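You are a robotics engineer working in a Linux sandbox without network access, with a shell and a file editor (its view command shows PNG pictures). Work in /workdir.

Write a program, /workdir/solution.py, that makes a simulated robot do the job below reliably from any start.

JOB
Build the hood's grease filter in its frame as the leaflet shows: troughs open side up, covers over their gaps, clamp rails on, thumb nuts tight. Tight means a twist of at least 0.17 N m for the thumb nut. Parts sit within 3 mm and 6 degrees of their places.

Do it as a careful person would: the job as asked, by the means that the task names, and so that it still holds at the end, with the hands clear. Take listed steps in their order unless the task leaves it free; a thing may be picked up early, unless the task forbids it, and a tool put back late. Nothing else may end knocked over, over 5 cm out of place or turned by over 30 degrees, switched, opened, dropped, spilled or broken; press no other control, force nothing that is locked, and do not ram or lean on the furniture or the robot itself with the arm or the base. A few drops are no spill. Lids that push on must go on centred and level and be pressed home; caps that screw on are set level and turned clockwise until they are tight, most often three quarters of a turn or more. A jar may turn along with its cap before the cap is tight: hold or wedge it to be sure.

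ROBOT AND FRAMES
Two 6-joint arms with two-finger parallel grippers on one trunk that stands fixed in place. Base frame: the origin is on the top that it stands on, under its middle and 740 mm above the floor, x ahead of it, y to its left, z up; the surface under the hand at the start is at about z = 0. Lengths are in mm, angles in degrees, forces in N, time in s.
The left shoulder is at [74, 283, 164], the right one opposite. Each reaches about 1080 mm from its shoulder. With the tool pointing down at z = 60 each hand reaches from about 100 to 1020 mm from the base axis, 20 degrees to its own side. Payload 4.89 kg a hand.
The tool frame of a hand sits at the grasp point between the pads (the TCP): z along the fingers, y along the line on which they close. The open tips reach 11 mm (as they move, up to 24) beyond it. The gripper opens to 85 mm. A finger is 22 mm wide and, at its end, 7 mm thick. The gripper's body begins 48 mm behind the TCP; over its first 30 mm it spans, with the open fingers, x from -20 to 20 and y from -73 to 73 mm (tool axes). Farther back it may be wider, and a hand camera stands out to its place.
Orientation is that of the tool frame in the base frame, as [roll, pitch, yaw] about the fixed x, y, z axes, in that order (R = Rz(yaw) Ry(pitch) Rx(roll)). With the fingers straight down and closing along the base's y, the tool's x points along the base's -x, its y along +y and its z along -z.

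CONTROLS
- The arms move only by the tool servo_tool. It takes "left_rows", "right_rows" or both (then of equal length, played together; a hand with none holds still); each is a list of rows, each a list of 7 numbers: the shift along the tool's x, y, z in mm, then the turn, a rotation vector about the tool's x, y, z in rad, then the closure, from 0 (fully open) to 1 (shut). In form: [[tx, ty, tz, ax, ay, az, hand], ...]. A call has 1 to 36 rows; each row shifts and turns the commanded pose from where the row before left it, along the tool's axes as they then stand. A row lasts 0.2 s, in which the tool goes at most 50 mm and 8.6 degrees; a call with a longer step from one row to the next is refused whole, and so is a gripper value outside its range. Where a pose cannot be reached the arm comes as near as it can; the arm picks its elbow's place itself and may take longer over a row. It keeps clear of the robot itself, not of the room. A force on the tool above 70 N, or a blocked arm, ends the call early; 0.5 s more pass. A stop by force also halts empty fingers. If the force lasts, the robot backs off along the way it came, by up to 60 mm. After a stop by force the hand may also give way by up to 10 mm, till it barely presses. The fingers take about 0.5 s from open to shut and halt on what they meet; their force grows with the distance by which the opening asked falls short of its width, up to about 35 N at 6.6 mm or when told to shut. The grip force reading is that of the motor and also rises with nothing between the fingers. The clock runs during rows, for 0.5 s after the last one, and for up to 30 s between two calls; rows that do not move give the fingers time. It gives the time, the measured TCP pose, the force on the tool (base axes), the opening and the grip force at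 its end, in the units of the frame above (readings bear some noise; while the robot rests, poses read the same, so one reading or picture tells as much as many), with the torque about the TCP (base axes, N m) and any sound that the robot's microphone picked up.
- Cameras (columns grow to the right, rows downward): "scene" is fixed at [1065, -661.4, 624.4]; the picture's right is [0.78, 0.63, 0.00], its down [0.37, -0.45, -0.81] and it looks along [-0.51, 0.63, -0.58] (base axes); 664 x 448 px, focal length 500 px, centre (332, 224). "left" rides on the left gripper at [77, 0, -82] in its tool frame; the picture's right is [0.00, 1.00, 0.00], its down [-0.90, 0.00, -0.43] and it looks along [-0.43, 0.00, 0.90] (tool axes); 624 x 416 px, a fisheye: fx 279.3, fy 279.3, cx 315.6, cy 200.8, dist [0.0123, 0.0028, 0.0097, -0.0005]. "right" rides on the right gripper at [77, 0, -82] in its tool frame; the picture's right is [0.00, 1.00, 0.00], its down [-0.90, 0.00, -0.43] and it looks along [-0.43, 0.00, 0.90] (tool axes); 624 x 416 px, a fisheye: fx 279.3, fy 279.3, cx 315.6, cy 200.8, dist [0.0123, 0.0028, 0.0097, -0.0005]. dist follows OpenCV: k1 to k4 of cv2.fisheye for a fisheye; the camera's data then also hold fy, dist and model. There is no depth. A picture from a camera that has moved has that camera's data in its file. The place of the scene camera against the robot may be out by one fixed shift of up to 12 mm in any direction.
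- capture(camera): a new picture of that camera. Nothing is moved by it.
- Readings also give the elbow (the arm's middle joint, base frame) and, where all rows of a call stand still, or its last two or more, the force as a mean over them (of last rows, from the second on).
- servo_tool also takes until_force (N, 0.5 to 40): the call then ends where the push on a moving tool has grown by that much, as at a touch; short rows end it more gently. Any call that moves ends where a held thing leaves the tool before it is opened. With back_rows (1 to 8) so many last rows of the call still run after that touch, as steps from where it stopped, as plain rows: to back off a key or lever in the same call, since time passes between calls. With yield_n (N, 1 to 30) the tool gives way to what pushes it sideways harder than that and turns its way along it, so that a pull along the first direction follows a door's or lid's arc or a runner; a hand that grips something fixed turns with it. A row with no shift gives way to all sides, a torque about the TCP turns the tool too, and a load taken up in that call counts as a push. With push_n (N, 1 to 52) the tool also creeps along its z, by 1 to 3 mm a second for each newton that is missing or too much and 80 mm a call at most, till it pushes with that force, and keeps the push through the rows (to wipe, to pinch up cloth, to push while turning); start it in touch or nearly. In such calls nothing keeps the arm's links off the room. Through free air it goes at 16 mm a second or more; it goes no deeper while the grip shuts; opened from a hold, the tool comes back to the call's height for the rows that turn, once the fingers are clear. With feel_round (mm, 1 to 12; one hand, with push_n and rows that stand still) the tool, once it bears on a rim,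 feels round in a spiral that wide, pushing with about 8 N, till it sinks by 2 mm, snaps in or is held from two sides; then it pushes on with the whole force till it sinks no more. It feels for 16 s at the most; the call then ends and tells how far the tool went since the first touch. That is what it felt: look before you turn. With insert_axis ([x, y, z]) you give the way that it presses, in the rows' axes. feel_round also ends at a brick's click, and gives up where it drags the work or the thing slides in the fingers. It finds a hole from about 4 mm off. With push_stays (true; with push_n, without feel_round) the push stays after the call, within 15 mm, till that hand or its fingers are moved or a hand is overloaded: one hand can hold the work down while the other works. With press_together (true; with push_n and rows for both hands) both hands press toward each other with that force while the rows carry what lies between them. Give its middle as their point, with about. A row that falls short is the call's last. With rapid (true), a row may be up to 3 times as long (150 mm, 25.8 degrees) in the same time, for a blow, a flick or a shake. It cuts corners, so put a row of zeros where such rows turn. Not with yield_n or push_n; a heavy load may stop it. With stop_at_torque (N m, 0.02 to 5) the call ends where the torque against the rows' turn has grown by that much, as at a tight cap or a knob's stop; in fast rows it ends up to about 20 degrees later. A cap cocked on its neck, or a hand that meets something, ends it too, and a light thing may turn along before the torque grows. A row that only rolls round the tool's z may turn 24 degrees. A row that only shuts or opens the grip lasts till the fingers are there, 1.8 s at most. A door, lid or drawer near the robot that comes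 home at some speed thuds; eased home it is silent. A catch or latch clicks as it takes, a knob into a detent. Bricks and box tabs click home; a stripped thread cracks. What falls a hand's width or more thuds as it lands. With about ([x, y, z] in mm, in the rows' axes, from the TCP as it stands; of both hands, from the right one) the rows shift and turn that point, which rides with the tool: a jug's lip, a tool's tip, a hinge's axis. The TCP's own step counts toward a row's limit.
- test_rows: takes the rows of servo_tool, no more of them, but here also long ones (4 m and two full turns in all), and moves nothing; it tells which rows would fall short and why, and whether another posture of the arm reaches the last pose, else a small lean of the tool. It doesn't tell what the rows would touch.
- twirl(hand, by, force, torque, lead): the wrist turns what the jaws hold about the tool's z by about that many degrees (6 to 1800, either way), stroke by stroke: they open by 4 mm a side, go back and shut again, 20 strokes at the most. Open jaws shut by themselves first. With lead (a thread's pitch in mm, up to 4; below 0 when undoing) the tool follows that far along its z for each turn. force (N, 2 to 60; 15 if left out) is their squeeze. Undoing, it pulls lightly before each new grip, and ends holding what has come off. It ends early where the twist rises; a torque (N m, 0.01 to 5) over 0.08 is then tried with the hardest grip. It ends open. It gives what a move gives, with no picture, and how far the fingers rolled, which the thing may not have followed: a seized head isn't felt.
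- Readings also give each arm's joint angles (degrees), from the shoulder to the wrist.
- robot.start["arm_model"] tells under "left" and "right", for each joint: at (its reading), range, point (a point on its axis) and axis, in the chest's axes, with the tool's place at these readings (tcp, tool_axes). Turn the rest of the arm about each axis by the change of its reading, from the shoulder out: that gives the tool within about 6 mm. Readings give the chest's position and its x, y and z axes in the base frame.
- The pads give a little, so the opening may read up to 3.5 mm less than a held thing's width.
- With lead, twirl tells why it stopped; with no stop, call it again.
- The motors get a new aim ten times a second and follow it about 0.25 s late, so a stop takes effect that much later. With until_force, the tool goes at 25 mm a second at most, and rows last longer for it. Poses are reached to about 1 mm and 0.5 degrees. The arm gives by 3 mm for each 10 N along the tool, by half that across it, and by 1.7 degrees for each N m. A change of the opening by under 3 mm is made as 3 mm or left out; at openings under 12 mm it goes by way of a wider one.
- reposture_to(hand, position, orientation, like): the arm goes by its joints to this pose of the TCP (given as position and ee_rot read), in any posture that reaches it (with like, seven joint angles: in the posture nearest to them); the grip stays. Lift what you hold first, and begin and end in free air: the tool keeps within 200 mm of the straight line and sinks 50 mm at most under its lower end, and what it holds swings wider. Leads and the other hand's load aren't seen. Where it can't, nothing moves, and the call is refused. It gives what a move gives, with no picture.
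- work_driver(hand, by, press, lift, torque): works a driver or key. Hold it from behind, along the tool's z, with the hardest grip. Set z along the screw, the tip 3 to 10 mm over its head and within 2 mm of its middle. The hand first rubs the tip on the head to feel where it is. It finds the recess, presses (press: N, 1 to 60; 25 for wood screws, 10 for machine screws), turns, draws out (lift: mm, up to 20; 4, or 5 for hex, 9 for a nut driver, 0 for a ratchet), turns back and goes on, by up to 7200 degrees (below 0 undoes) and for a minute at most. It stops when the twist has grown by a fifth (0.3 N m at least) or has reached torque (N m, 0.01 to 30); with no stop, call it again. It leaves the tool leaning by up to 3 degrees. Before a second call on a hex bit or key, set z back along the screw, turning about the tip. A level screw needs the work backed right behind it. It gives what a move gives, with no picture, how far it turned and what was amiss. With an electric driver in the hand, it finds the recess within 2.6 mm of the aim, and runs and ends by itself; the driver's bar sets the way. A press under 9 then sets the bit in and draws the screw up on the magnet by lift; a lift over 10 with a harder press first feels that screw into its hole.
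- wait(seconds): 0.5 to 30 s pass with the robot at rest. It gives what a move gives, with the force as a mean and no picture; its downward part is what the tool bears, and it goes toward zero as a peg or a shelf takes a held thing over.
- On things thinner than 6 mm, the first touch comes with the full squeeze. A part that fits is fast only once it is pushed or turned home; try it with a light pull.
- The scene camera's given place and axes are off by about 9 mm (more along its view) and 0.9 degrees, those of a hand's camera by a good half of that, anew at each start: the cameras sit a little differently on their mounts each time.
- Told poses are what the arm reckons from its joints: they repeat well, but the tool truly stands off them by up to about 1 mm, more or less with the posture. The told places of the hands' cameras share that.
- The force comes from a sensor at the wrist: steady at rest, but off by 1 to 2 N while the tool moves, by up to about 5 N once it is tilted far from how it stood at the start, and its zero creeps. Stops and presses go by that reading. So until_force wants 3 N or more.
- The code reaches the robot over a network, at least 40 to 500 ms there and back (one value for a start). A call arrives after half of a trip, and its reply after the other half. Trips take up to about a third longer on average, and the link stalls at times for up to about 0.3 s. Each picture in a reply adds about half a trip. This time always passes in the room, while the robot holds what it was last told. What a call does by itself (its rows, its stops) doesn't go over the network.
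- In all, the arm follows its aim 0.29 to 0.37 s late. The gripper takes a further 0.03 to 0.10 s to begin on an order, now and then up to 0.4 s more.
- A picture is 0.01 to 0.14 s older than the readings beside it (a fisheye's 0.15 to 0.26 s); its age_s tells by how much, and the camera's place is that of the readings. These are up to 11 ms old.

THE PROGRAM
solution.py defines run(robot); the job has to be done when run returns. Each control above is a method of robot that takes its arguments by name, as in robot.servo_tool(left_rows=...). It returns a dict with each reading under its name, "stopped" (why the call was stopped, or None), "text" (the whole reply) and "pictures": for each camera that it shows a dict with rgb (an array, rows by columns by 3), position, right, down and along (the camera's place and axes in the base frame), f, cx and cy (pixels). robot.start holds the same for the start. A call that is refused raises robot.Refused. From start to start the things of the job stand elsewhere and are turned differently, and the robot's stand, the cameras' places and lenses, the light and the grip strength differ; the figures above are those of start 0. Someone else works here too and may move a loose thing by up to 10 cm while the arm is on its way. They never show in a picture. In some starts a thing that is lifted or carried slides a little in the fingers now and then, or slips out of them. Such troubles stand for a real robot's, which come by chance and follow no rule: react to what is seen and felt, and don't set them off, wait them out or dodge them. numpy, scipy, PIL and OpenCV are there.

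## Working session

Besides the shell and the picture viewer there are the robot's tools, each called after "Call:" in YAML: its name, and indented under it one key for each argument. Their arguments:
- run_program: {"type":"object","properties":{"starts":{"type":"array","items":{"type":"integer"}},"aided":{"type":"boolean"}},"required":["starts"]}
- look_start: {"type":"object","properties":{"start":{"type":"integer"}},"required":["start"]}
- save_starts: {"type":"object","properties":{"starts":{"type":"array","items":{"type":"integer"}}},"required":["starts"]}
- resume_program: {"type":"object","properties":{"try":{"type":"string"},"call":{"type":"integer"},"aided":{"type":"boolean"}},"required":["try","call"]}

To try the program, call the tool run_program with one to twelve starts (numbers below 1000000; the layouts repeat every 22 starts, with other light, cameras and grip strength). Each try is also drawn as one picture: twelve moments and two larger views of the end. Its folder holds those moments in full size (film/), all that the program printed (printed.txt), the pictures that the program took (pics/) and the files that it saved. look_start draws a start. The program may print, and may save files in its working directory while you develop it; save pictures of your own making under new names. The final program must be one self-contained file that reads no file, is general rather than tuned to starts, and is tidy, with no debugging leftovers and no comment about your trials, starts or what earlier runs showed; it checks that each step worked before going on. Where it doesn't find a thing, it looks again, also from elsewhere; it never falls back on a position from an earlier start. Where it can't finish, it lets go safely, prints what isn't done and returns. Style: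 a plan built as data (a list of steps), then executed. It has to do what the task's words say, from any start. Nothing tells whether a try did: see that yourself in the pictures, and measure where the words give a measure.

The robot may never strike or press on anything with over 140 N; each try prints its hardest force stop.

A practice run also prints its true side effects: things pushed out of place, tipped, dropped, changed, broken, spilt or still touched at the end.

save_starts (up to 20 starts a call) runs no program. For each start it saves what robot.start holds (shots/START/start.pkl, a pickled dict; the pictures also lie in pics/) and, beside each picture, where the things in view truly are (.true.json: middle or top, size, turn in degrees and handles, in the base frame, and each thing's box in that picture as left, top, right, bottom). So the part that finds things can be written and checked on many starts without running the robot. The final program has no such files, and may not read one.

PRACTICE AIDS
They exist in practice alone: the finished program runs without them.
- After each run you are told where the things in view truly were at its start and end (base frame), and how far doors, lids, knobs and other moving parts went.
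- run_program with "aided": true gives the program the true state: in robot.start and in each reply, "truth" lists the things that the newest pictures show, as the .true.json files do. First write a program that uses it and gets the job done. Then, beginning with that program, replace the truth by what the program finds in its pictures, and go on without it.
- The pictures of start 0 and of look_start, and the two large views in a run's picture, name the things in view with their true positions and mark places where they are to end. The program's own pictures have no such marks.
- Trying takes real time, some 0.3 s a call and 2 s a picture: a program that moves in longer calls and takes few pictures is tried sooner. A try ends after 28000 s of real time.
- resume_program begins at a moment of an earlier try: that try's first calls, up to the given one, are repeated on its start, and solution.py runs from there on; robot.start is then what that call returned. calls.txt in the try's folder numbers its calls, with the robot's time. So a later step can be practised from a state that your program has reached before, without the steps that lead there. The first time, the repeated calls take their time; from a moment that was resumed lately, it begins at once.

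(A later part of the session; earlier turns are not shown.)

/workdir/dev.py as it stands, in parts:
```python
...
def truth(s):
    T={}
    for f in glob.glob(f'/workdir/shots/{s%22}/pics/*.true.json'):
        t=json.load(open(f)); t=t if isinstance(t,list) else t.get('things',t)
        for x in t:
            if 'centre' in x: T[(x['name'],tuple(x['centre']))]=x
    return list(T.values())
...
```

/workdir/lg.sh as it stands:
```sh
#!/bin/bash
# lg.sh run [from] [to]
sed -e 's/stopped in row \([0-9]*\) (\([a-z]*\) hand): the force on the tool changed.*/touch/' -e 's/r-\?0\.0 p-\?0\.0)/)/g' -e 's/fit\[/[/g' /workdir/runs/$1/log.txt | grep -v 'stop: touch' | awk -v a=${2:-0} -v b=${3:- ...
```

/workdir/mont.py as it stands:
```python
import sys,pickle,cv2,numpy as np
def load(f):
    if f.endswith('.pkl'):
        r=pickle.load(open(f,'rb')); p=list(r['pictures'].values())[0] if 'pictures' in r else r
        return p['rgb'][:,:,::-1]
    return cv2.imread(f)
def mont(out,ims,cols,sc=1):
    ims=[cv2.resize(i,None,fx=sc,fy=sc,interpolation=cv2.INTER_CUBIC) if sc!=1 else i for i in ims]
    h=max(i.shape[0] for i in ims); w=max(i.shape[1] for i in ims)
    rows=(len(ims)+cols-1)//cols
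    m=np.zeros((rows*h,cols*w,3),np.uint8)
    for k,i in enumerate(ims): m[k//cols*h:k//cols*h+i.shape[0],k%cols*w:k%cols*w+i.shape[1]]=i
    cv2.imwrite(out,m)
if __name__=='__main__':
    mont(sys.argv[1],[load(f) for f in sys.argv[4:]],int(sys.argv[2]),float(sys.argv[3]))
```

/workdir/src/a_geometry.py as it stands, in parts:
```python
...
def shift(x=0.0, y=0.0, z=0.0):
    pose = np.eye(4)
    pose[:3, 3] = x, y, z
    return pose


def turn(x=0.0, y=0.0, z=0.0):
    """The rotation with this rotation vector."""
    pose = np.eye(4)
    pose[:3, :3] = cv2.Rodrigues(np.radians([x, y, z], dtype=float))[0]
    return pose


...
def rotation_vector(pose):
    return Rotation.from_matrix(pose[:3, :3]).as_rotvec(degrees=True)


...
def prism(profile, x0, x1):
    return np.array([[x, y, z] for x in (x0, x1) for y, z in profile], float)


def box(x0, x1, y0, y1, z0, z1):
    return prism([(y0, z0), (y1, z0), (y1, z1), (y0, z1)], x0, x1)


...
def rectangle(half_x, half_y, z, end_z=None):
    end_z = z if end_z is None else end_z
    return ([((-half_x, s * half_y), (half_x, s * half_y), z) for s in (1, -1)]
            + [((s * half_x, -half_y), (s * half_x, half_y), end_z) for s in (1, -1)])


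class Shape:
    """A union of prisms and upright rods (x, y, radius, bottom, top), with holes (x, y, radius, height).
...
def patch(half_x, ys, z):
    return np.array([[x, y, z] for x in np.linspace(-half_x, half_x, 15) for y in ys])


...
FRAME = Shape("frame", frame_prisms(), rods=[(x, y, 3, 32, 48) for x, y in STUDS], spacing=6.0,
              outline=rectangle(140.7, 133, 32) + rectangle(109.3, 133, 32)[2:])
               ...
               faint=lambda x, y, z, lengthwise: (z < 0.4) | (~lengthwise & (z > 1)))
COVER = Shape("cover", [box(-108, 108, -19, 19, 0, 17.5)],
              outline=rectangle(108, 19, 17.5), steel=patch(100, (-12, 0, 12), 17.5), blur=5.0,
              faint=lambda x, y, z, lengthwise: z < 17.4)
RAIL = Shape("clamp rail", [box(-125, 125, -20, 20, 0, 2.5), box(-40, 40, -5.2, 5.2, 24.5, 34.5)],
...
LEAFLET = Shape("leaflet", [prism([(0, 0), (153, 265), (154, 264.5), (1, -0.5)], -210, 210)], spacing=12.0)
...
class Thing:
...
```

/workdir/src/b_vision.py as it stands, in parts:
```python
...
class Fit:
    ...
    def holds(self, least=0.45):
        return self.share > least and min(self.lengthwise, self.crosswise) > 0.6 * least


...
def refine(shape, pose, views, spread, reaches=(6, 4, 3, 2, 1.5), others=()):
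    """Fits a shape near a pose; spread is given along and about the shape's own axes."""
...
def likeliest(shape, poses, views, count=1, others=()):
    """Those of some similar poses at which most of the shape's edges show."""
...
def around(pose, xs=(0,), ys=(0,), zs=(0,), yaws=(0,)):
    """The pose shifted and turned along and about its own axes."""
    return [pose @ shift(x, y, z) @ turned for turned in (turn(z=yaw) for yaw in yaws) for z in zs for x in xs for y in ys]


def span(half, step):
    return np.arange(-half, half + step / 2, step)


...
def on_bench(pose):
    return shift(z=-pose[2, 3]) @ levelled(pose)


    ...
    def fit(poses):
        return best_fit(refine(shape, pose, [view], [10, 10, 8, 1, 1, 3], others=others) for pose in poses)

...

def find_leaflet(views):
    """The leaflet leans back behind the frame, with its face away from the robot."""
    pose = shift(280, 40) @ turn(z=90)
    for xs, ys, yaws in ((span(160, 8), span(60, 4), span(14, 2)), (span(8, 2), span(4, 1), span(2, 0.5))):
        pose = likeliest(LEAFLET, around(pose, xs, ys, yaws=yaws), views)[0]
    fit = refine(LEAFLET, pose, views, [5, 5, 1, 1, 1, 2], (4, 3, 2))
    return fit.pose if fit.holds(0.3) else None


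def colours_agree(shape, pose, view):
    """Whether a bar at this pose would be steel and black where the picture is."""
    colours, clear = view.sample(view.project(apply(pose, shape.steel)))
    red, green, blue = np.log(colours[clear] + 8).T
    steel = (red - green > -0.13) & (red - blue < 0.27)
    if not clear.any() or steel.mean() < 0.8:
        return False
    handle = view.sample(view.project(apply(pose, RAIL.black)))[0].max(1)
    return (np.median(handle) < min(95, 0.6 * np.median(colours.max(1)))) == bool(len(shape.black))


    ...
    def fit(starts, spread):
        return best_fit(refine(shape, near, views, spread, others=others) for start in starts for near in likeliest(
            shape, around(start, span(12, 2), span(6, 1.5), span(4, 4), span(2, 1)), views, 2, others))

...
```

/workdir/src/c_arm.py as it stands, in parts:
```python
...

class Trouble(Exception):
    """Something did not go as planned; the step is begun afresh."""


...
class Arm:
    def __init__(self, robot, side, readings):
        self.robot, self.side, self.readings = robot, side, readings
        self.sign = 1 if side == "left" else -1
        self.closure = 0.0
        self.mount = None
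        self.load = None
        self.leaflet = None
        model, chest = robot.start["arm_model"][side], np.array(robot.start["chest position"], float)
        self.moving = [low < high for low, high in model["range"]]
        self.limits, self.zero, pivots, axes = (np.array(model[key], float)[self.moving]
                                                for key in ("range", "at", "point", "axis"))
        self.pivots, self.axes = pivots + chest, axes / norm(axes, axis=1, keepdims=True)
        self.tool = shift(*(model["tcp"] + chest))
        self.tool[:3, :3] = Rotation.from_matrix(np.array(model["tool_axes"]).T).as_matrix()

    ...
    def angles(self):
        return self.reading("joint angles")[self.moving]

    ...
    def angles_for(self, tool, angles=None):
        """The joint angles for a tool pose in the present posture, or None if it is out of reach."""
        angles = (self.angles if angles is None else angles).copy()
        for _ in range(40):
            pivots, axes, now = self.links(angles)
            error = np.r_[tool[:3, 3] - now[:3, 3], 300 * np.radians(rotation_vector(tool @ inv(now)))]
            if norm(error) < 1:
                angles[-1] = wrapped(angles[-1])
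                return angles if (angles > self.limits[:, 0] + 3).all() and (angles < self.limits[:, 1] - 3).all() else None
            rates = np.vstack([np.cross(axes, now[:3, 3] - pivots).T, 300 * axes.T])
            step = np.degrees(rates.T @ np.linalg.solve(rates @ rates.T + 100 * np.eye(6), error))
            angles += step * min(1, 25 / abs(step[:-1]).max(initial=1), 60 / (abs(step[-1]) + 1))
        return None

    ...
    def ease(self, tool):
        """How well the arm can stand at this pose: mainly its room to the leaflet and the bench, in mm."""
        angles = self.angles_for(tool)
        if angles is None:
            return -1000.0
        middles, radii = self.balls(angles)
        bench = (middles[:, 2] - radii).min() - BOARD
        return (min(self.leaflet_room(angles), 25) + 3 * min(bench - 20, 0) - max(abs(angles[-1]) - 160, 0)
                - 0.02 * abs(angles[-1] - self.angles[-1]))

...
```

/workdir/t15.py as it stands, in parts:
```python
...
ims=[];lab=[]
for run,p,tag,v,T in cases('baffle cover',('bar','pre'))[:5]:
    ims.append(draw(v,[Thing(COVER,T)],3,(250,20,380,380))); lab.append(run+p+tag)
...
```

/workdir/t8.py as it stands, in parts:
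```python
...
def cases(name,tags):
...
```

View /workdir/start0/pics/000_scene.png

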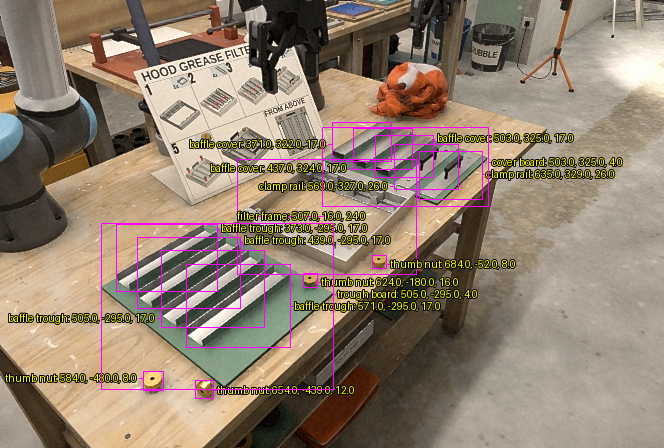

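```bash
cd /workdir && python3 t7.py; W=170 ./lg.sh 011_start88 0 400 | head -90
```

```text
L0 no leaflet | railpick inf inf | trpick inf | cov q1 24.3/inf 27.2/inf 30.7/inf | rail L 17.7/inf 37.3/inf R 41/inf 20/inf | studs R 46/inf 37/inf 24/inf 18/inf
L1 no leaflet | railpick inf inf | trpick inf | cov q1 25.4/inf 28.1/inf 31.3/inf | rail L 18.5/inf 38.7/inf R 40/inf 20/inf | studs R 46/inf 36/inf 24/inf 17/inf
L2 no leaflet | railpick inf inf | trpick inf | cov q1 26.7/inf 29.4/inf 32.8/inf | rail L 19.3/inf 40.5/inf R 42/inf 22/inf | studs R 48/inf 37/inf 27/inf 18/inf
L3 no leaflet | railpick inf inf | trpick inf | cov q1 27.2/inf 32.8/inf 37.7/inf | rail L 40.4/inf 28.2/inf R 42/inf 26/inf | studs R 33/inf 49/inf 19/inf 33/inf
L4 no leaflet | railpick inf inf | trpick inf | cov q1 25.8/inf 29.0/inf 32.7/inf | rail L 19.4/inf 39.0/inf R 41/inf 20/inf | studs R 47/inf 37/inf 24/inf 18/inf
L5 lf(268 76 96) | railpick -29 -29 | trpick 79 | cov q1 17.1/-17 19.2/-2 21.9/15 | rail L 7.7/-12 32.4/12 R 46/54 30/107 | studs R 52/93 42/10 35/84 26/78
L6 no leaflet | railpick inf inf | trpick inf | cov q1 36.3/inf 31.4/inf 25.7/inf | rail L 26.1/inf 40.3/inf R 29/inf 44/inf | studs R 36/inf 22/inf 51/inf 35/inf
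L7 no leaflet | railpick inf inf | trpick inf | cov q1 24.2/inf 26.9/inf 30.0/inf | rail L 17.5/inf 37.1/inf R 39/inf 20/inf | studs R 45/inf 36/inf 23/inf 17/inf
L8 lf(262 116 89) | railpick -42 -45 | trpick 128 | cov q1 18.9/4 21.0/21 23.8/38 | rail L 9.2/10 34.5/37 R 47/90 30/149 | studs R 53/77 42/62 37/78 26/128
L9 no leaflet | railpick inf inf | trpick inf | cov q1 25.9/inf 28.6/inf 31.8/inf | rail L 18.7/inf 39.5/inf R 41/inf 21/inf | studs R 47/inf 37/inf 26/inf 18/inf
L10 no leaflet | railpick inf inf | trpick inf | cov q1 26.1/inf 29.2/inf 32.9/inf | rail L 19.1/inf 39.8/inf R 43/inf 22/inf | studs R 49/inf 38/inf 27/inf 19/inf
L11 no leaflet | railpick inf inf | trpick inf | cov q1 16.4/inf 18.4/inf 20.8/inf | rail L 7.2/inf 31.7/inf R 46/inf 30/inf | studs R 52/inf 42/inf 36/inf 26/inf
L12 no leaflet | railpick inf inf | trpick inf | cov q1 21.6/inf 23.6/inf 26.0/inf | rail L 13.1/inf 35.8/inf R 42/inf 25/inf | studs R 49/inf 38/inf 31/inf 21/inf
L13 no leaflet | railpick inf inf | trpick inf | cov q1 26.9/inf 29.5/inf 32.6/inf | rail L 19.6/inf 40.5/inf R 40/inf 21/inf | studs R 47/inf 36/inf 26/inf 17/inf
L14 no leaflet | railpick inf inf | trpick inf | cov q1 26.6/inf 28.5/inf 31.0/inf | rail L 18.2/inf 40.6/inf R 41/inf 23/inf | studs R 48/inf 36/inf 30/inf 18/inf
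L15 no leaflet | railpick inf inf | trpick inf | cov q1 29.0/inf 25.9/inf 23.4/inf | rail L 37.9/inf 15.2/inf R 25/inf 44/inf | studs R 22/inf 31/inf 39/inf 50/inf
L16 no leaflet | railpick inf inf | trpick inf | cov q1 34.9/inf 30.2/inf 24.8/inf | rail L 24.9/inf 39.2/inf R 28/inf 40/inf | studs R 35/inf 21/inf 49/inf 31/inf
L17 no leaflet | railpick inf inf | trpick inf | cov q1 28.0/inf 30.5/inf 33.5/inf | rail L 20.5/inf 41.7/inf R 40/inf 21/inf | studs R 47/inf 36/inf 27/inf 17/inf
L18 no leaflet | railpick inf inf | trpick inf | cov q1 26.3/inf 29.5/inf 33.5/inf | rail L 19.3/inf 40.1/inf R 43/inf 23/inf | studs R 50/inf 39/inf 27/inf 20/inf
L19 no leaflet | railpick inf inf | trpick inf | cov q1 28.2/inf 30.7/inf 33.9/inf | rail L 20.2/inf 42.4/inf R 42/inf 23/inf | studs R 49/inf 37/inf 30/inf 18/inf
L20 no leaflet | railpick inf inf | trpick inf | cov q1 25.8/inf 28.8/inf 32.5/inf | rail L 19.1/inf 39.1/inf R 41/inf 21/inf | studs R 47/inf 37/inf 25/inf 18/inf
L21 no leaflet | railpick inf inf | trpick inf | cov q1 31.2/inf 34.0/inf 37.3/inf | rail L 24.3/inf 44.4/inf R 39/inf 18/inf | studs R 46/inf 34/inf 24/inf 14/inf
c7 p3 t11 survey (507.1 15.1 0.0 y95.3 ) (276.1 56.8 3.9 y83.6 r0.3 p0.3) (-0.2 1.2 -1.1 y0.3 )
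c7 p3 t11 DONE survey by the left hand
c14 p6 t28 survey (507.2 16.1 0.0 y95.2 ) (272.4 63.2 -0.8 y83.0 r0.7 p-0.3) (2.1 2.1 -2.5 y-1.0 r0.2 p-0.2)
c14 p6 t28 DONE survey by the right hand
c16 p7 t34 scan troug(570.3 -295.5 8.2 y90.3 r-0.4 p0.0)0.80 troug(438.7 -295.5 6.9 y90.1 r-0.2 p0.0)0.76 troug(504.4 -295.6 7.7 y90.3 r-0.4 p-0.1)0.75 troug(369.0 -295.9
c18 p8 t38 bar [0.71 0.69 0.71] (571.1 -295.4 7.1 y89.9 ) (-316.0 -35.2 7.1 y-5.3 )
c20 p9 t41 pre [0.53 0.68 0.54] (-0.2 -0.1 -0.0 y-0.2 )
c25 p9 t48 grip 0.76 40.00
c28 p10 t52 held [0.65 0.26 0.61] (-0.7 -0.0 -3.0 y-0.0 r-0.0 p1.3)
c28 p10 t52 frame [0.76 0.77 0.77] (0.0 0.9 0.2 y0.1 )
c30 p11 t54 held [0.32 0.60 0.35] (0.6 0.0 0.0 y0.0 r0.0 p-2.5)
c30 p11 t54 frame [0.74 0.73 0.73] (-0.1 -1.3 0.3 y-0.0 )
c34 p11 t61 set -2.34 [0.6, -0.4, 1.4] [-0.17, 0.04, 0.06]
c39 p12 t66 frame [0.77 0.77 0.77] (-0.1 0.4 0.1 y0.0 )
c39 p12 t66 bar [0.86 0.63 0.83] (596.8 23.3 1.0 y-84.6 r-2.4 p1.2) (-0.9 -89.8 0.4 y-179.9 r-2.4 p1.2)
c39 p12 t66 DONE trough 1
c42 p13 t71 bar [0.88 0.74 0.86] (439.3 -295.4 5.3 y90.0 r-3.5 p-0.7) (-303.8 96.3 4.7 y-5.2 r-3.5 p-0.7)
c44 p14 t74 pre [0.72 0.54 0.71] (-0.0 -0.1 -0.0 y0.0 )
c47 p14 t78 grip 0.76 40.50
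c50 p15 t82 held [0.58 0.57 0.58] (-0.2 -0.0 -0.0 y-0.0 r-0.0 p-0.2)
c50 p15 t82 frame [0.80 0.76 0.78] (-0.1 0.4 -0.1 y0.0 )
c52 p16 t84 held [0.64 0.51 0.63] (0.1 -0.0 0.0 y0.0 r-0.0 p0.1)
c52 p16 t84 frame [0.83 0.69 0.72] (-0.1 -0.1 0.1 y-0.0 )
c56 p16 t91 set -2.91 [0.5, 0.3, 0.5] [0.04, 0.06, 0.0]
c61 p17 t97 frame [0.82 0.76 0.77] (0.1 -0.4 -0.1 y-0.0 )
c61 p17 t97 bar [0.87 0.77 0.86] (537.1 18.6 0.4 y-84.7 r-4.1 p1.1) (-0.0 -29.8 -0.2 y-180.0 r-4.1 p1.1)
c64 p18 t100 pre [0.67 0.47 0.66] (-0.8 -0.2 -0.0 y-0.0 )
c69 p18 t107 grip 0.54 40.00
c72 p19 t110 held [0.76 0.60 0.74] (1.7 -0.0 0.0 y0.0 r-0.0 p-0.3)
c72 p19 t110 frame [0.78 0.69 0.72] (0.1 0.7 0.1 y-0.0 )
c74 p20 t112 held [0.77 0.83 0.77] (-0.7 0.0 0.0 y0.0 r0.0 p0.1)
c74 p20 t112 frame [0.84 0.67 0.72] (-0.2 -0.3 -0.0 y0.0 )
c78 p20 t119 set -2.45 [-0.1, -0.2, -0.2] [-0.03, 0.02, -0.04]
c83 p21 t125 frame [0.81 0.75 0.77] (0.2 -0.1 -0.1 y0.0 )
c83 p21 t125 bar [0.88 0.74 0.86] (537.5 18.9 0.4 y-84.4 r4.5 p0.9) (0.2 -30.5 -0.1 y-179.7 r4.5 p0.9)
c86 p22 t128 pre [0.72 0.58 0.70] (0.6 0.0 -0.0 y0.0 )
c89 p22 t133 grip 0.77 40.00
c92 p23 t136 held [0.57 0.54 0.56] (1.9 0.0 0.0 y0.0 r0.0 p-1.2)
c92 p23 t136 frame [0.77 0.69 0.72] (0.1 -0.1 -0.0 y-0.0 )
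c94 p24 t138 held [0.65 0.71 0.66] (-0.9 -0.0 0.0 y-0.0 r0.0 p0.6)
c94 p24 t138 frame [0.80 0.63 0.68] (-0.1 0.1 0.2 y-0.0 )
c98 p24 t145 set 6.18 [0.4, 0.4, 1.3] [0.05, 0.05, 0.01]
c101 p25 t148 held [0.71 0.79 0.72] (-0.2 -0.0 0.1 y-0.0 r-0.0 p6.8)
c101 p25 t148 frame [0.83 0.67 0.72] (-0.1 0.2 0.1 y0.0 )
c105 p25 t154 set 4.33 [0.0, 0.8, 2.0] [-0.22, -0.05, 0.02]
c108 p26 t157 held [0.70 0.71 0.70] (-1.2 0.0 0.1 y0.0 r0.0 p6.8)
c108 p26 t157 frame [0.79 0.70 0.72] (0.2 -0.1 0.0 y0.0 )
c112 p26 t164 set -3.29 [-0.2, 0.0, 0.3] [0.04, -0.04, 0.02]
c117 p27 t170 frame [0.77 0.75 0.76] (1.1 -0.3 -0.1 y0.0 )
c117 p27 t170 bar [0.86 0.74 0.84] (537.9 16.7 1.7 y-85.0 r-2.6 p1.6) (-2.0 -30.5 1.1 y179.8 r-2.6 p1.6)
c117 p27 t170 DONE trough 2
c120 p28 t174 bar [0.88 0.72 0.85] (508.8 -295.2 5.5 y90.1 r3.0 p-0.6) (-309.8 27.0 4.9 y-5.1 r3.0 p-0.6)
c122 p29 t177 pre [0.78 0.51 0.75] (0.1 -0.1 -0.0 y-0.1 )
c127 p29 t184 grip 0.64 40.50
c130 p30 t188 held [0.50 0.60 0.51] (2.9 0.0 3.0 y0.0 r0.0 p0.5)
c130 p30 t188 frame [0.87 0.66 0.74] (-0.0 -0.0 -0.1 y-0.0 )
c132 p31 t190 held [0.53 0.71 0.55] (-3.1 -0.0 -0.0 y-0.0 r-0.0 p-1.8)
c132 p31 t190 frame [0.75 0.63 0.67] (0.5 0.1 0.1 y0.1 )
c136 p31 t198 set 0.17 [-0.4, 0.7, 0.5] [-0.12, -0.02, -0.02]
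c141 p32 t203 frame [0.80 0.72 0.74] (-0.4 -0.0 -0.1 y-0.1 )
c141 p32 t203 bar [0.87 0.76 0.86] (477.6 13.7 -0.6 y-84.7 r-4.1 p0.9) (0.5 29.7 -1.1 y-179.9 r-4.1 p0.9)
c144 p33 t207 pre [0.73 0.71 0.73] (0.6 -0.1 0.0 y0.0 )
c147 p33 t211 grip 1.11 40.00
c150 p34 t214 held [0.57 0.80 0.59] (1.7 -0.0 0.0 y0.0 r-0.0 p-2.8)
c150 p34 t214 frame [0.86 0.66 0.73] (0.3 0.3 -0.1 y0.0 )
c152 p35 t216 held [0.57 0.77 0.59] (-0.2 0.0 0.0 y-0.0 r0.0 p1.5)
c152 p35 t216 frame [0.80 0.59 0.65] (-0.2 -0.1 0.1 y0.0 )
c156 p35 t223 set -3.17 [0.4, -0.1, -0.8] [-0.01, 0.05, 0.01]
c161 p36 t229 frame [0.80 0.73 0.75] (0.1 0.0 0.0 y-0.0 )
c161 p36 t229 bar [0.88 0.76 0.86] (477.4 12.6 1.1 y-84.8 r-2.6 p1.0) (-0.7 30.0 0.6 y180.0 r-2.6 p1.0)
c161 p36 t229 DONE trough 3
c164 p37 t233 bar [0.86 0.72 0.84] (375.9 -295.8 5.0 y90.1 r5.8 p-1.1) (-298.4 159.2 4.5 y-5.1 r5.8 p-1.1)
c166 p38 t236 pre [0.71 0.60 0.70] (-0.3 -0.1 -0.0 y-0.2 )
c170 p38 t242 grip 1.19 40.50
c173 p39 t246 held [0.66 0.40 0.64] (0.3 0.0 0.0 y0.0 r0.0 p-0.2)
c173 p39 t246 frame [0.83 0.63 0.70] (-0.2 -0.2 -0.1 y-0.0 )
c175 p40 t248 held [0.63 0.40 0.61] (-0.3 0.0 0.0 y-0.0 r0.0 p-0.2)
c175 p40 t248 frame [0.78 0.58 0.63] (0.3 0.3 0.3 y0.1 )
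c179 p40 t255 set -2.90 [0.0, -0.5, 0.9] [0.11, 0.03, 0.02]
c184 p41 t261 frame [0.82 0.72 0.74] (-0.1 -0.2 -0.0 y-0.0 )
c184 p41 t261 bar [0.85 0.67 0.82] (416.9 6.7 0.6 y-84.8 r-3.9 p1.3) (-0.9 90.8 -0.1 y179.9 r-3.9 p1.3)
c187 p42 t264 pre [0.77 0.59 0.76] (0.0 0.1 -0.0 y-0.0 )
c192 p42 t271 grip 0.71 40.00
c195 p43 t274 held [0.67 0.46 0.65] (-0.4 0.0 0.0 y0.0 r0.0 p-1.2)
c195 p43 t274 frame [0.87 0.64 0.72] (0.4 -0.3 -0.1 y-0.0 )
c197 p44 t276 held [0.73 0.66 0.73] (0.6 0.0 0.0 y-0.0 r0.0 p0.2)
c197 p44 t276 frame [0.81 0.56 0.63] (-0.5 0.4 0.1 y0.0 )
c201 p44 t283 set -3.27 [0.0, 0.4, -0.6] [-0.08, 0.01, 0.01]
c206 p45 t288 frame [0.87 0.70 0.73] (0.1 -0.2 0.1 y-0.0 )
c206 p45 t288 bar [0.86 0.75 0.85] (417.1 7.0 0.9 y-84.6 r-4.2 p1.1) (-0.8 90.5 0.2 y-179.8 r-4.2 p1.0)
```

```bash
cd /workdir && cat > t16.py <<'EOF'
from t8 import *
C=cases('baffle cover',('bar','pre')); print(len(C))
for L,W,H,bl in ((108,19,17.5,5),(108.3,19,18,5),(108.3,17.6,18,3),(109,17.6,18,3),(108.3,17.6,18,8)):
    S=Shape("cover", [box(-L, L, -W, W, 0, H)],outline=rectangle(108, 19, 17.5), steel=patch(100, (-12, 0, 12), 17.5), blur=bl, faint=lambda x, y, z, lengthwise: z < H-.1)
    res={}
    for run,p,tag,v,T in C:
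        f=refine(S,T,[v],[5,5,4,.02,.02,3],others=[Thing(FRAME,v.frame.pose)])
        d=inv(T)@f.pose; e=np.r_[d[:3,3],rotation_vector(d),f.change[6],f.lengthwise,f.crosswise]
        res.setdefault((tag,T[2,3]),[]).append(e)
    print(L,W,H,bl)
    for k,e in res.items():
        print('  ',k,len(e),np.mean(e,0),np.std(e,0)[[0,1,2,6]])
EOF
python3 t16.py; python3 - <<'EOF'
import sys; sys.path.insert(0,'/workdir')
import os; os.chdir('/workdir')
from dev import *
for s in range(22):
    T=truth(s); print(s,[tuple(int(c) for c in x['centre'][:2]) for x in T if x['name']=='thumb nut'], [tuple(int(c) for c in x['centre'][:2]) for x in T if x['name']=='filter frame'])
EOF
```

```text
9
108 19 17.5 5
   ('bar', np.float64(8.0)) 3 [ 0.26 -0.56  3.54  0.    0.    0.37 -8.47  0.86  1.  ] [0.27 0.13 0.19 0.07]
   ('pre', np.float64(8.0)) 3 [ 0.19 -0.28 -1.65 -0.    0.   -0.18 -3.05  0.49  0.98] [0.27 0.34 0.71 1.34]
   ('bar', np.float64(14.0)) 3 [ 0.4  -0.27  1.52  0.   -0.    0.01  2.24  0.7   0.89] [0.5  0.4  0.43 0.58]
108.3 19 18 5
   ('bar', np.float64(8.0)) 3 [-0.02 -0.57  2.57  0.    0.    0.37 -8.23  0.85  1.  ] [0.27 0.14 0.23 0.05]
   ('pre', np.float64(8.0)) 3 [-0.13 -0.34 -1.83 -0.    0.   -0.14 -3.37  0.51  0.98] [0.27 0.3  0.72 1.36]
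   ('bar', np.float64(14.0)) 3 [ 0.13 -0.27  0.58  0.   -0.    0.01  2.5   0.7   0.89] [0.51 0.4  0.42 0.62]
108.3 17.6 18 3
   ('bar', np.float64(8.0)) 3 [-0.02 -0.57  2.61  0.    0.    0.37 -1.06  0.85  1.  ] [0.27 0.14 0.24 0.05]
   ('pre', np.float64(8.0)) 3 [-0.31 -0.26  0.51 -0.    0.    0.06  0.33  0.55  1.  ] [0.29 0.27 0.3  0.19]
   ('bar', np.float64(14.0)) 3 [ 0.12  0.15  0.57  0.   -0.    0.23  3.18  0.86  0.92] [0.5  0.15 0.37 2.87]
109 17.6 18 3
   ('bar', np.float64(8.0)) 3 [-0.67 -0.59  1.52  0.    0.    0.37 -0.44  0.85  1.  ] [0.27 0.14 0.17 0.09]
   ('pre', np.float64(8.0)) 3 [-1.01 -0.51  0.37 -0.    0.    0.25  0.26  0.61  1.  ] [0.28 0.36 0.34 0.21]
   ('bar', np.float64(14.0)) 3 [-0.08  0.13  0.95  0.   -0.    0.24  2.93  0.86  0.92] [0.26 0.12 2.23 2.58]
108.3 17.6 18 8
   ('bar', np.float64(8.0)) 3 [-0.02 -0.57  2.63  0.    0.    0.37 -1.13  0.85  1.  ] [0.27 0.14 0.23 0.06]
   ('pre', np.float64(8.0)) 3 [-0.3  -0.5   0.11 -0.    0.    0.25  0.54  0.6   1.  ] [0.27 0.36 0.1  0.48]
   ('bar', np.float64(14.0)) 3 [0.14 0.14 0.6  0.   0.   0.23 3.31 0.87 0.92] [0.46 0.15 0.47 2.98]
0 [(654, -439), (584, -480), (684, -52), (624, -180)] [(507, 16)]
1 [(638, -239), (648, -456), (671, -111), (583, -447)] [(501, 8)]
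2 [(524, -493), (594, -504), (659, 20), (692, -351)] [(470, 10)]
3 [(534, -474), (658, -313), (614, -454), (669, -179)] [(450, -4)]
4 [(674, -128), (641, -265), (433, -429), (612, -456)] [(487, 7)]
5 [(683, -290), (685, -151), (656, 72), (419, -334)] [(487, 105)]
6 [(703, -318), (613, -203), (625, -400), (626, -140)] [(438, 18)]
7 [(699, -57), (671, -295), (638, -222), (674, -393)] [(522, 12)]
8 [(645, 22), (470, -328), (693, -255), (682, 183)] [(466, 96)]
9 [(489, -451), (673, -13), (682, 83), (655, -107)] [(485, 11)]
10 [(501, -495), (583, -460), (535, -162), (648, -123)] [(466, 16)]
11 [(468, -388), (663, 26), (394, -62), (674, 158)] [(495, 110)]
12 [(651, -368), (678, -262), (687, -62), (352, -179)] [(502, 56)]
13 [(692, -355), (684, -214), (662, -35), (538, -490)] [(480, 3)]
14 [(202, -282), (664, -467), (678, -194), (665, -86)] [(476, 15)]
15 [(388, -389), (643, -409), (651, 8), (564, -431)] [(472, 46)]
16 [(615, -428), (668, -298), (645, -350), (651, 49)] [(465, 14)]
17 [(621, -222), (374, -459), (689, -406), (686, -94)] [(469, -2)]
18 [(675, -107), (497, -163), (625, -463), (643, -23)] [(456, 18)]
19 [(681, -389), (644, -82), (629, -333), (653, -452)] [(449, 7)]
20 [(668, -459), (463, -472), (620, -361), (665, -68)] [(484, 10)]
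21 [(628, -400), (634, -185), (668, -271), (655, -78)] [(454, -32)]
```

```bash
cd /workdir && cp -r src src_v1 && python3 - <<'EOF'
import re
def sub(f,a,b,n=1):
    s=open(f).read(); assert s.count(a)>=1,(f,a); open(f,'w').write(s.replace(a,b) if n==0 else s.replace(a,b,n))
A,B,C,D=[f'src/{x}.py' for x in ('a_geometry','b_vision','c_arm','d_job')]
sub(A,'''COVER = Shape("cover", [box(-108, 108, -19, 19, 0, 17.5)],
              outline=rectangle(108, 19, 17.5), steel=patch(100, (-12, 0, 12), 17.5), blur=5.0,
              faint=lambda x, y, z, lengthwise: z < 17.4)''','''COVER = Shape("cover", [prism([(-20, 0), (20, 0), (17.8, 18), (-17.8, 18)], -108.3, 108.3)],
              outline=rectangle(108, 18.5, 18), steel=patch(100, (-12, 0, 12), 18), blur=3.0,
              faint=lambda x, y, z, lengthwise: z < 17.9)''')
sub(B,B and open(B).read()[open(B).read().index('def find_leaflet'):open(B).read().index('def colours_agree')],'''def find_leaflet(view):
    """The leaflet leans back behind the frame, with its face away from the robot."""
    poses = around(shift(280, 20) @ turn(z=90), span(170, 6), span(50, 5), yaws=span(12, 2))
    best = max((refine(LEAFLET, pose, [view], [5, 5, 0.5, 0.5, 0.5, 2], (6, 4, 3, 2))
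                for pose in likeliest(LEAFLET, poses, [view], 6)), key=lambda fit: fit.share)
    return on_bench(best.pose) if best.holds(0.6) else None


''')
# arm
sub(C,'''        self.closure = 0.0
''','''        # The shoulder turns inwards only so far: another bench stands close behind the left one.
        self.inward = 39.3 if side == "left" else 58.0
        self.closure = 0.0
''')
sub(C,'''                return angles if (angles > self.limits[:, 0] + 3).all() and (angles < self.limits[:, 1] - 3).all() else None''',
'''                within = (angles > self.limits[:, 0] + 3).all() and (angles < self.limits[:, 1] - 3).all()
                return angles if within and angles[0] < self.inward else None''')
sub(C,'''        if angles is None:
            return -1000.0
''','''        if angles is None or angles[0] > self.inward - 1:
            return OUT_OF_REACH
''')
sub(C,'''                - 0.02 * abs(angles[-1] - self.angles[-1]))''','''                - 3 * max(angles[0] - self.inward + 5, 0) - 0.02 * abs(angles[-1] - self.angles[-1]))''')
sub(C,'''class Trouble(Exception):''','''OUT_OF_REACH = -1000.0


class Trouble(Exception):''')
EOF
sed -n 1,20p src/c_arm.py
```

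```text
# ---------------------------------------------------------------- the arms

OUT_OF_REACH = -1000.0


class Trouble(Exception):
    """Something did not go as planned; the step is begun afresh."""


@dataclass
class Load:
    """What a hand holds: its pose in the tool frame, and the tool's pose when it was taken."""
    shape: Shape
    pose: np.ndarray
    taken_at: np.ndarray
    width: float
```

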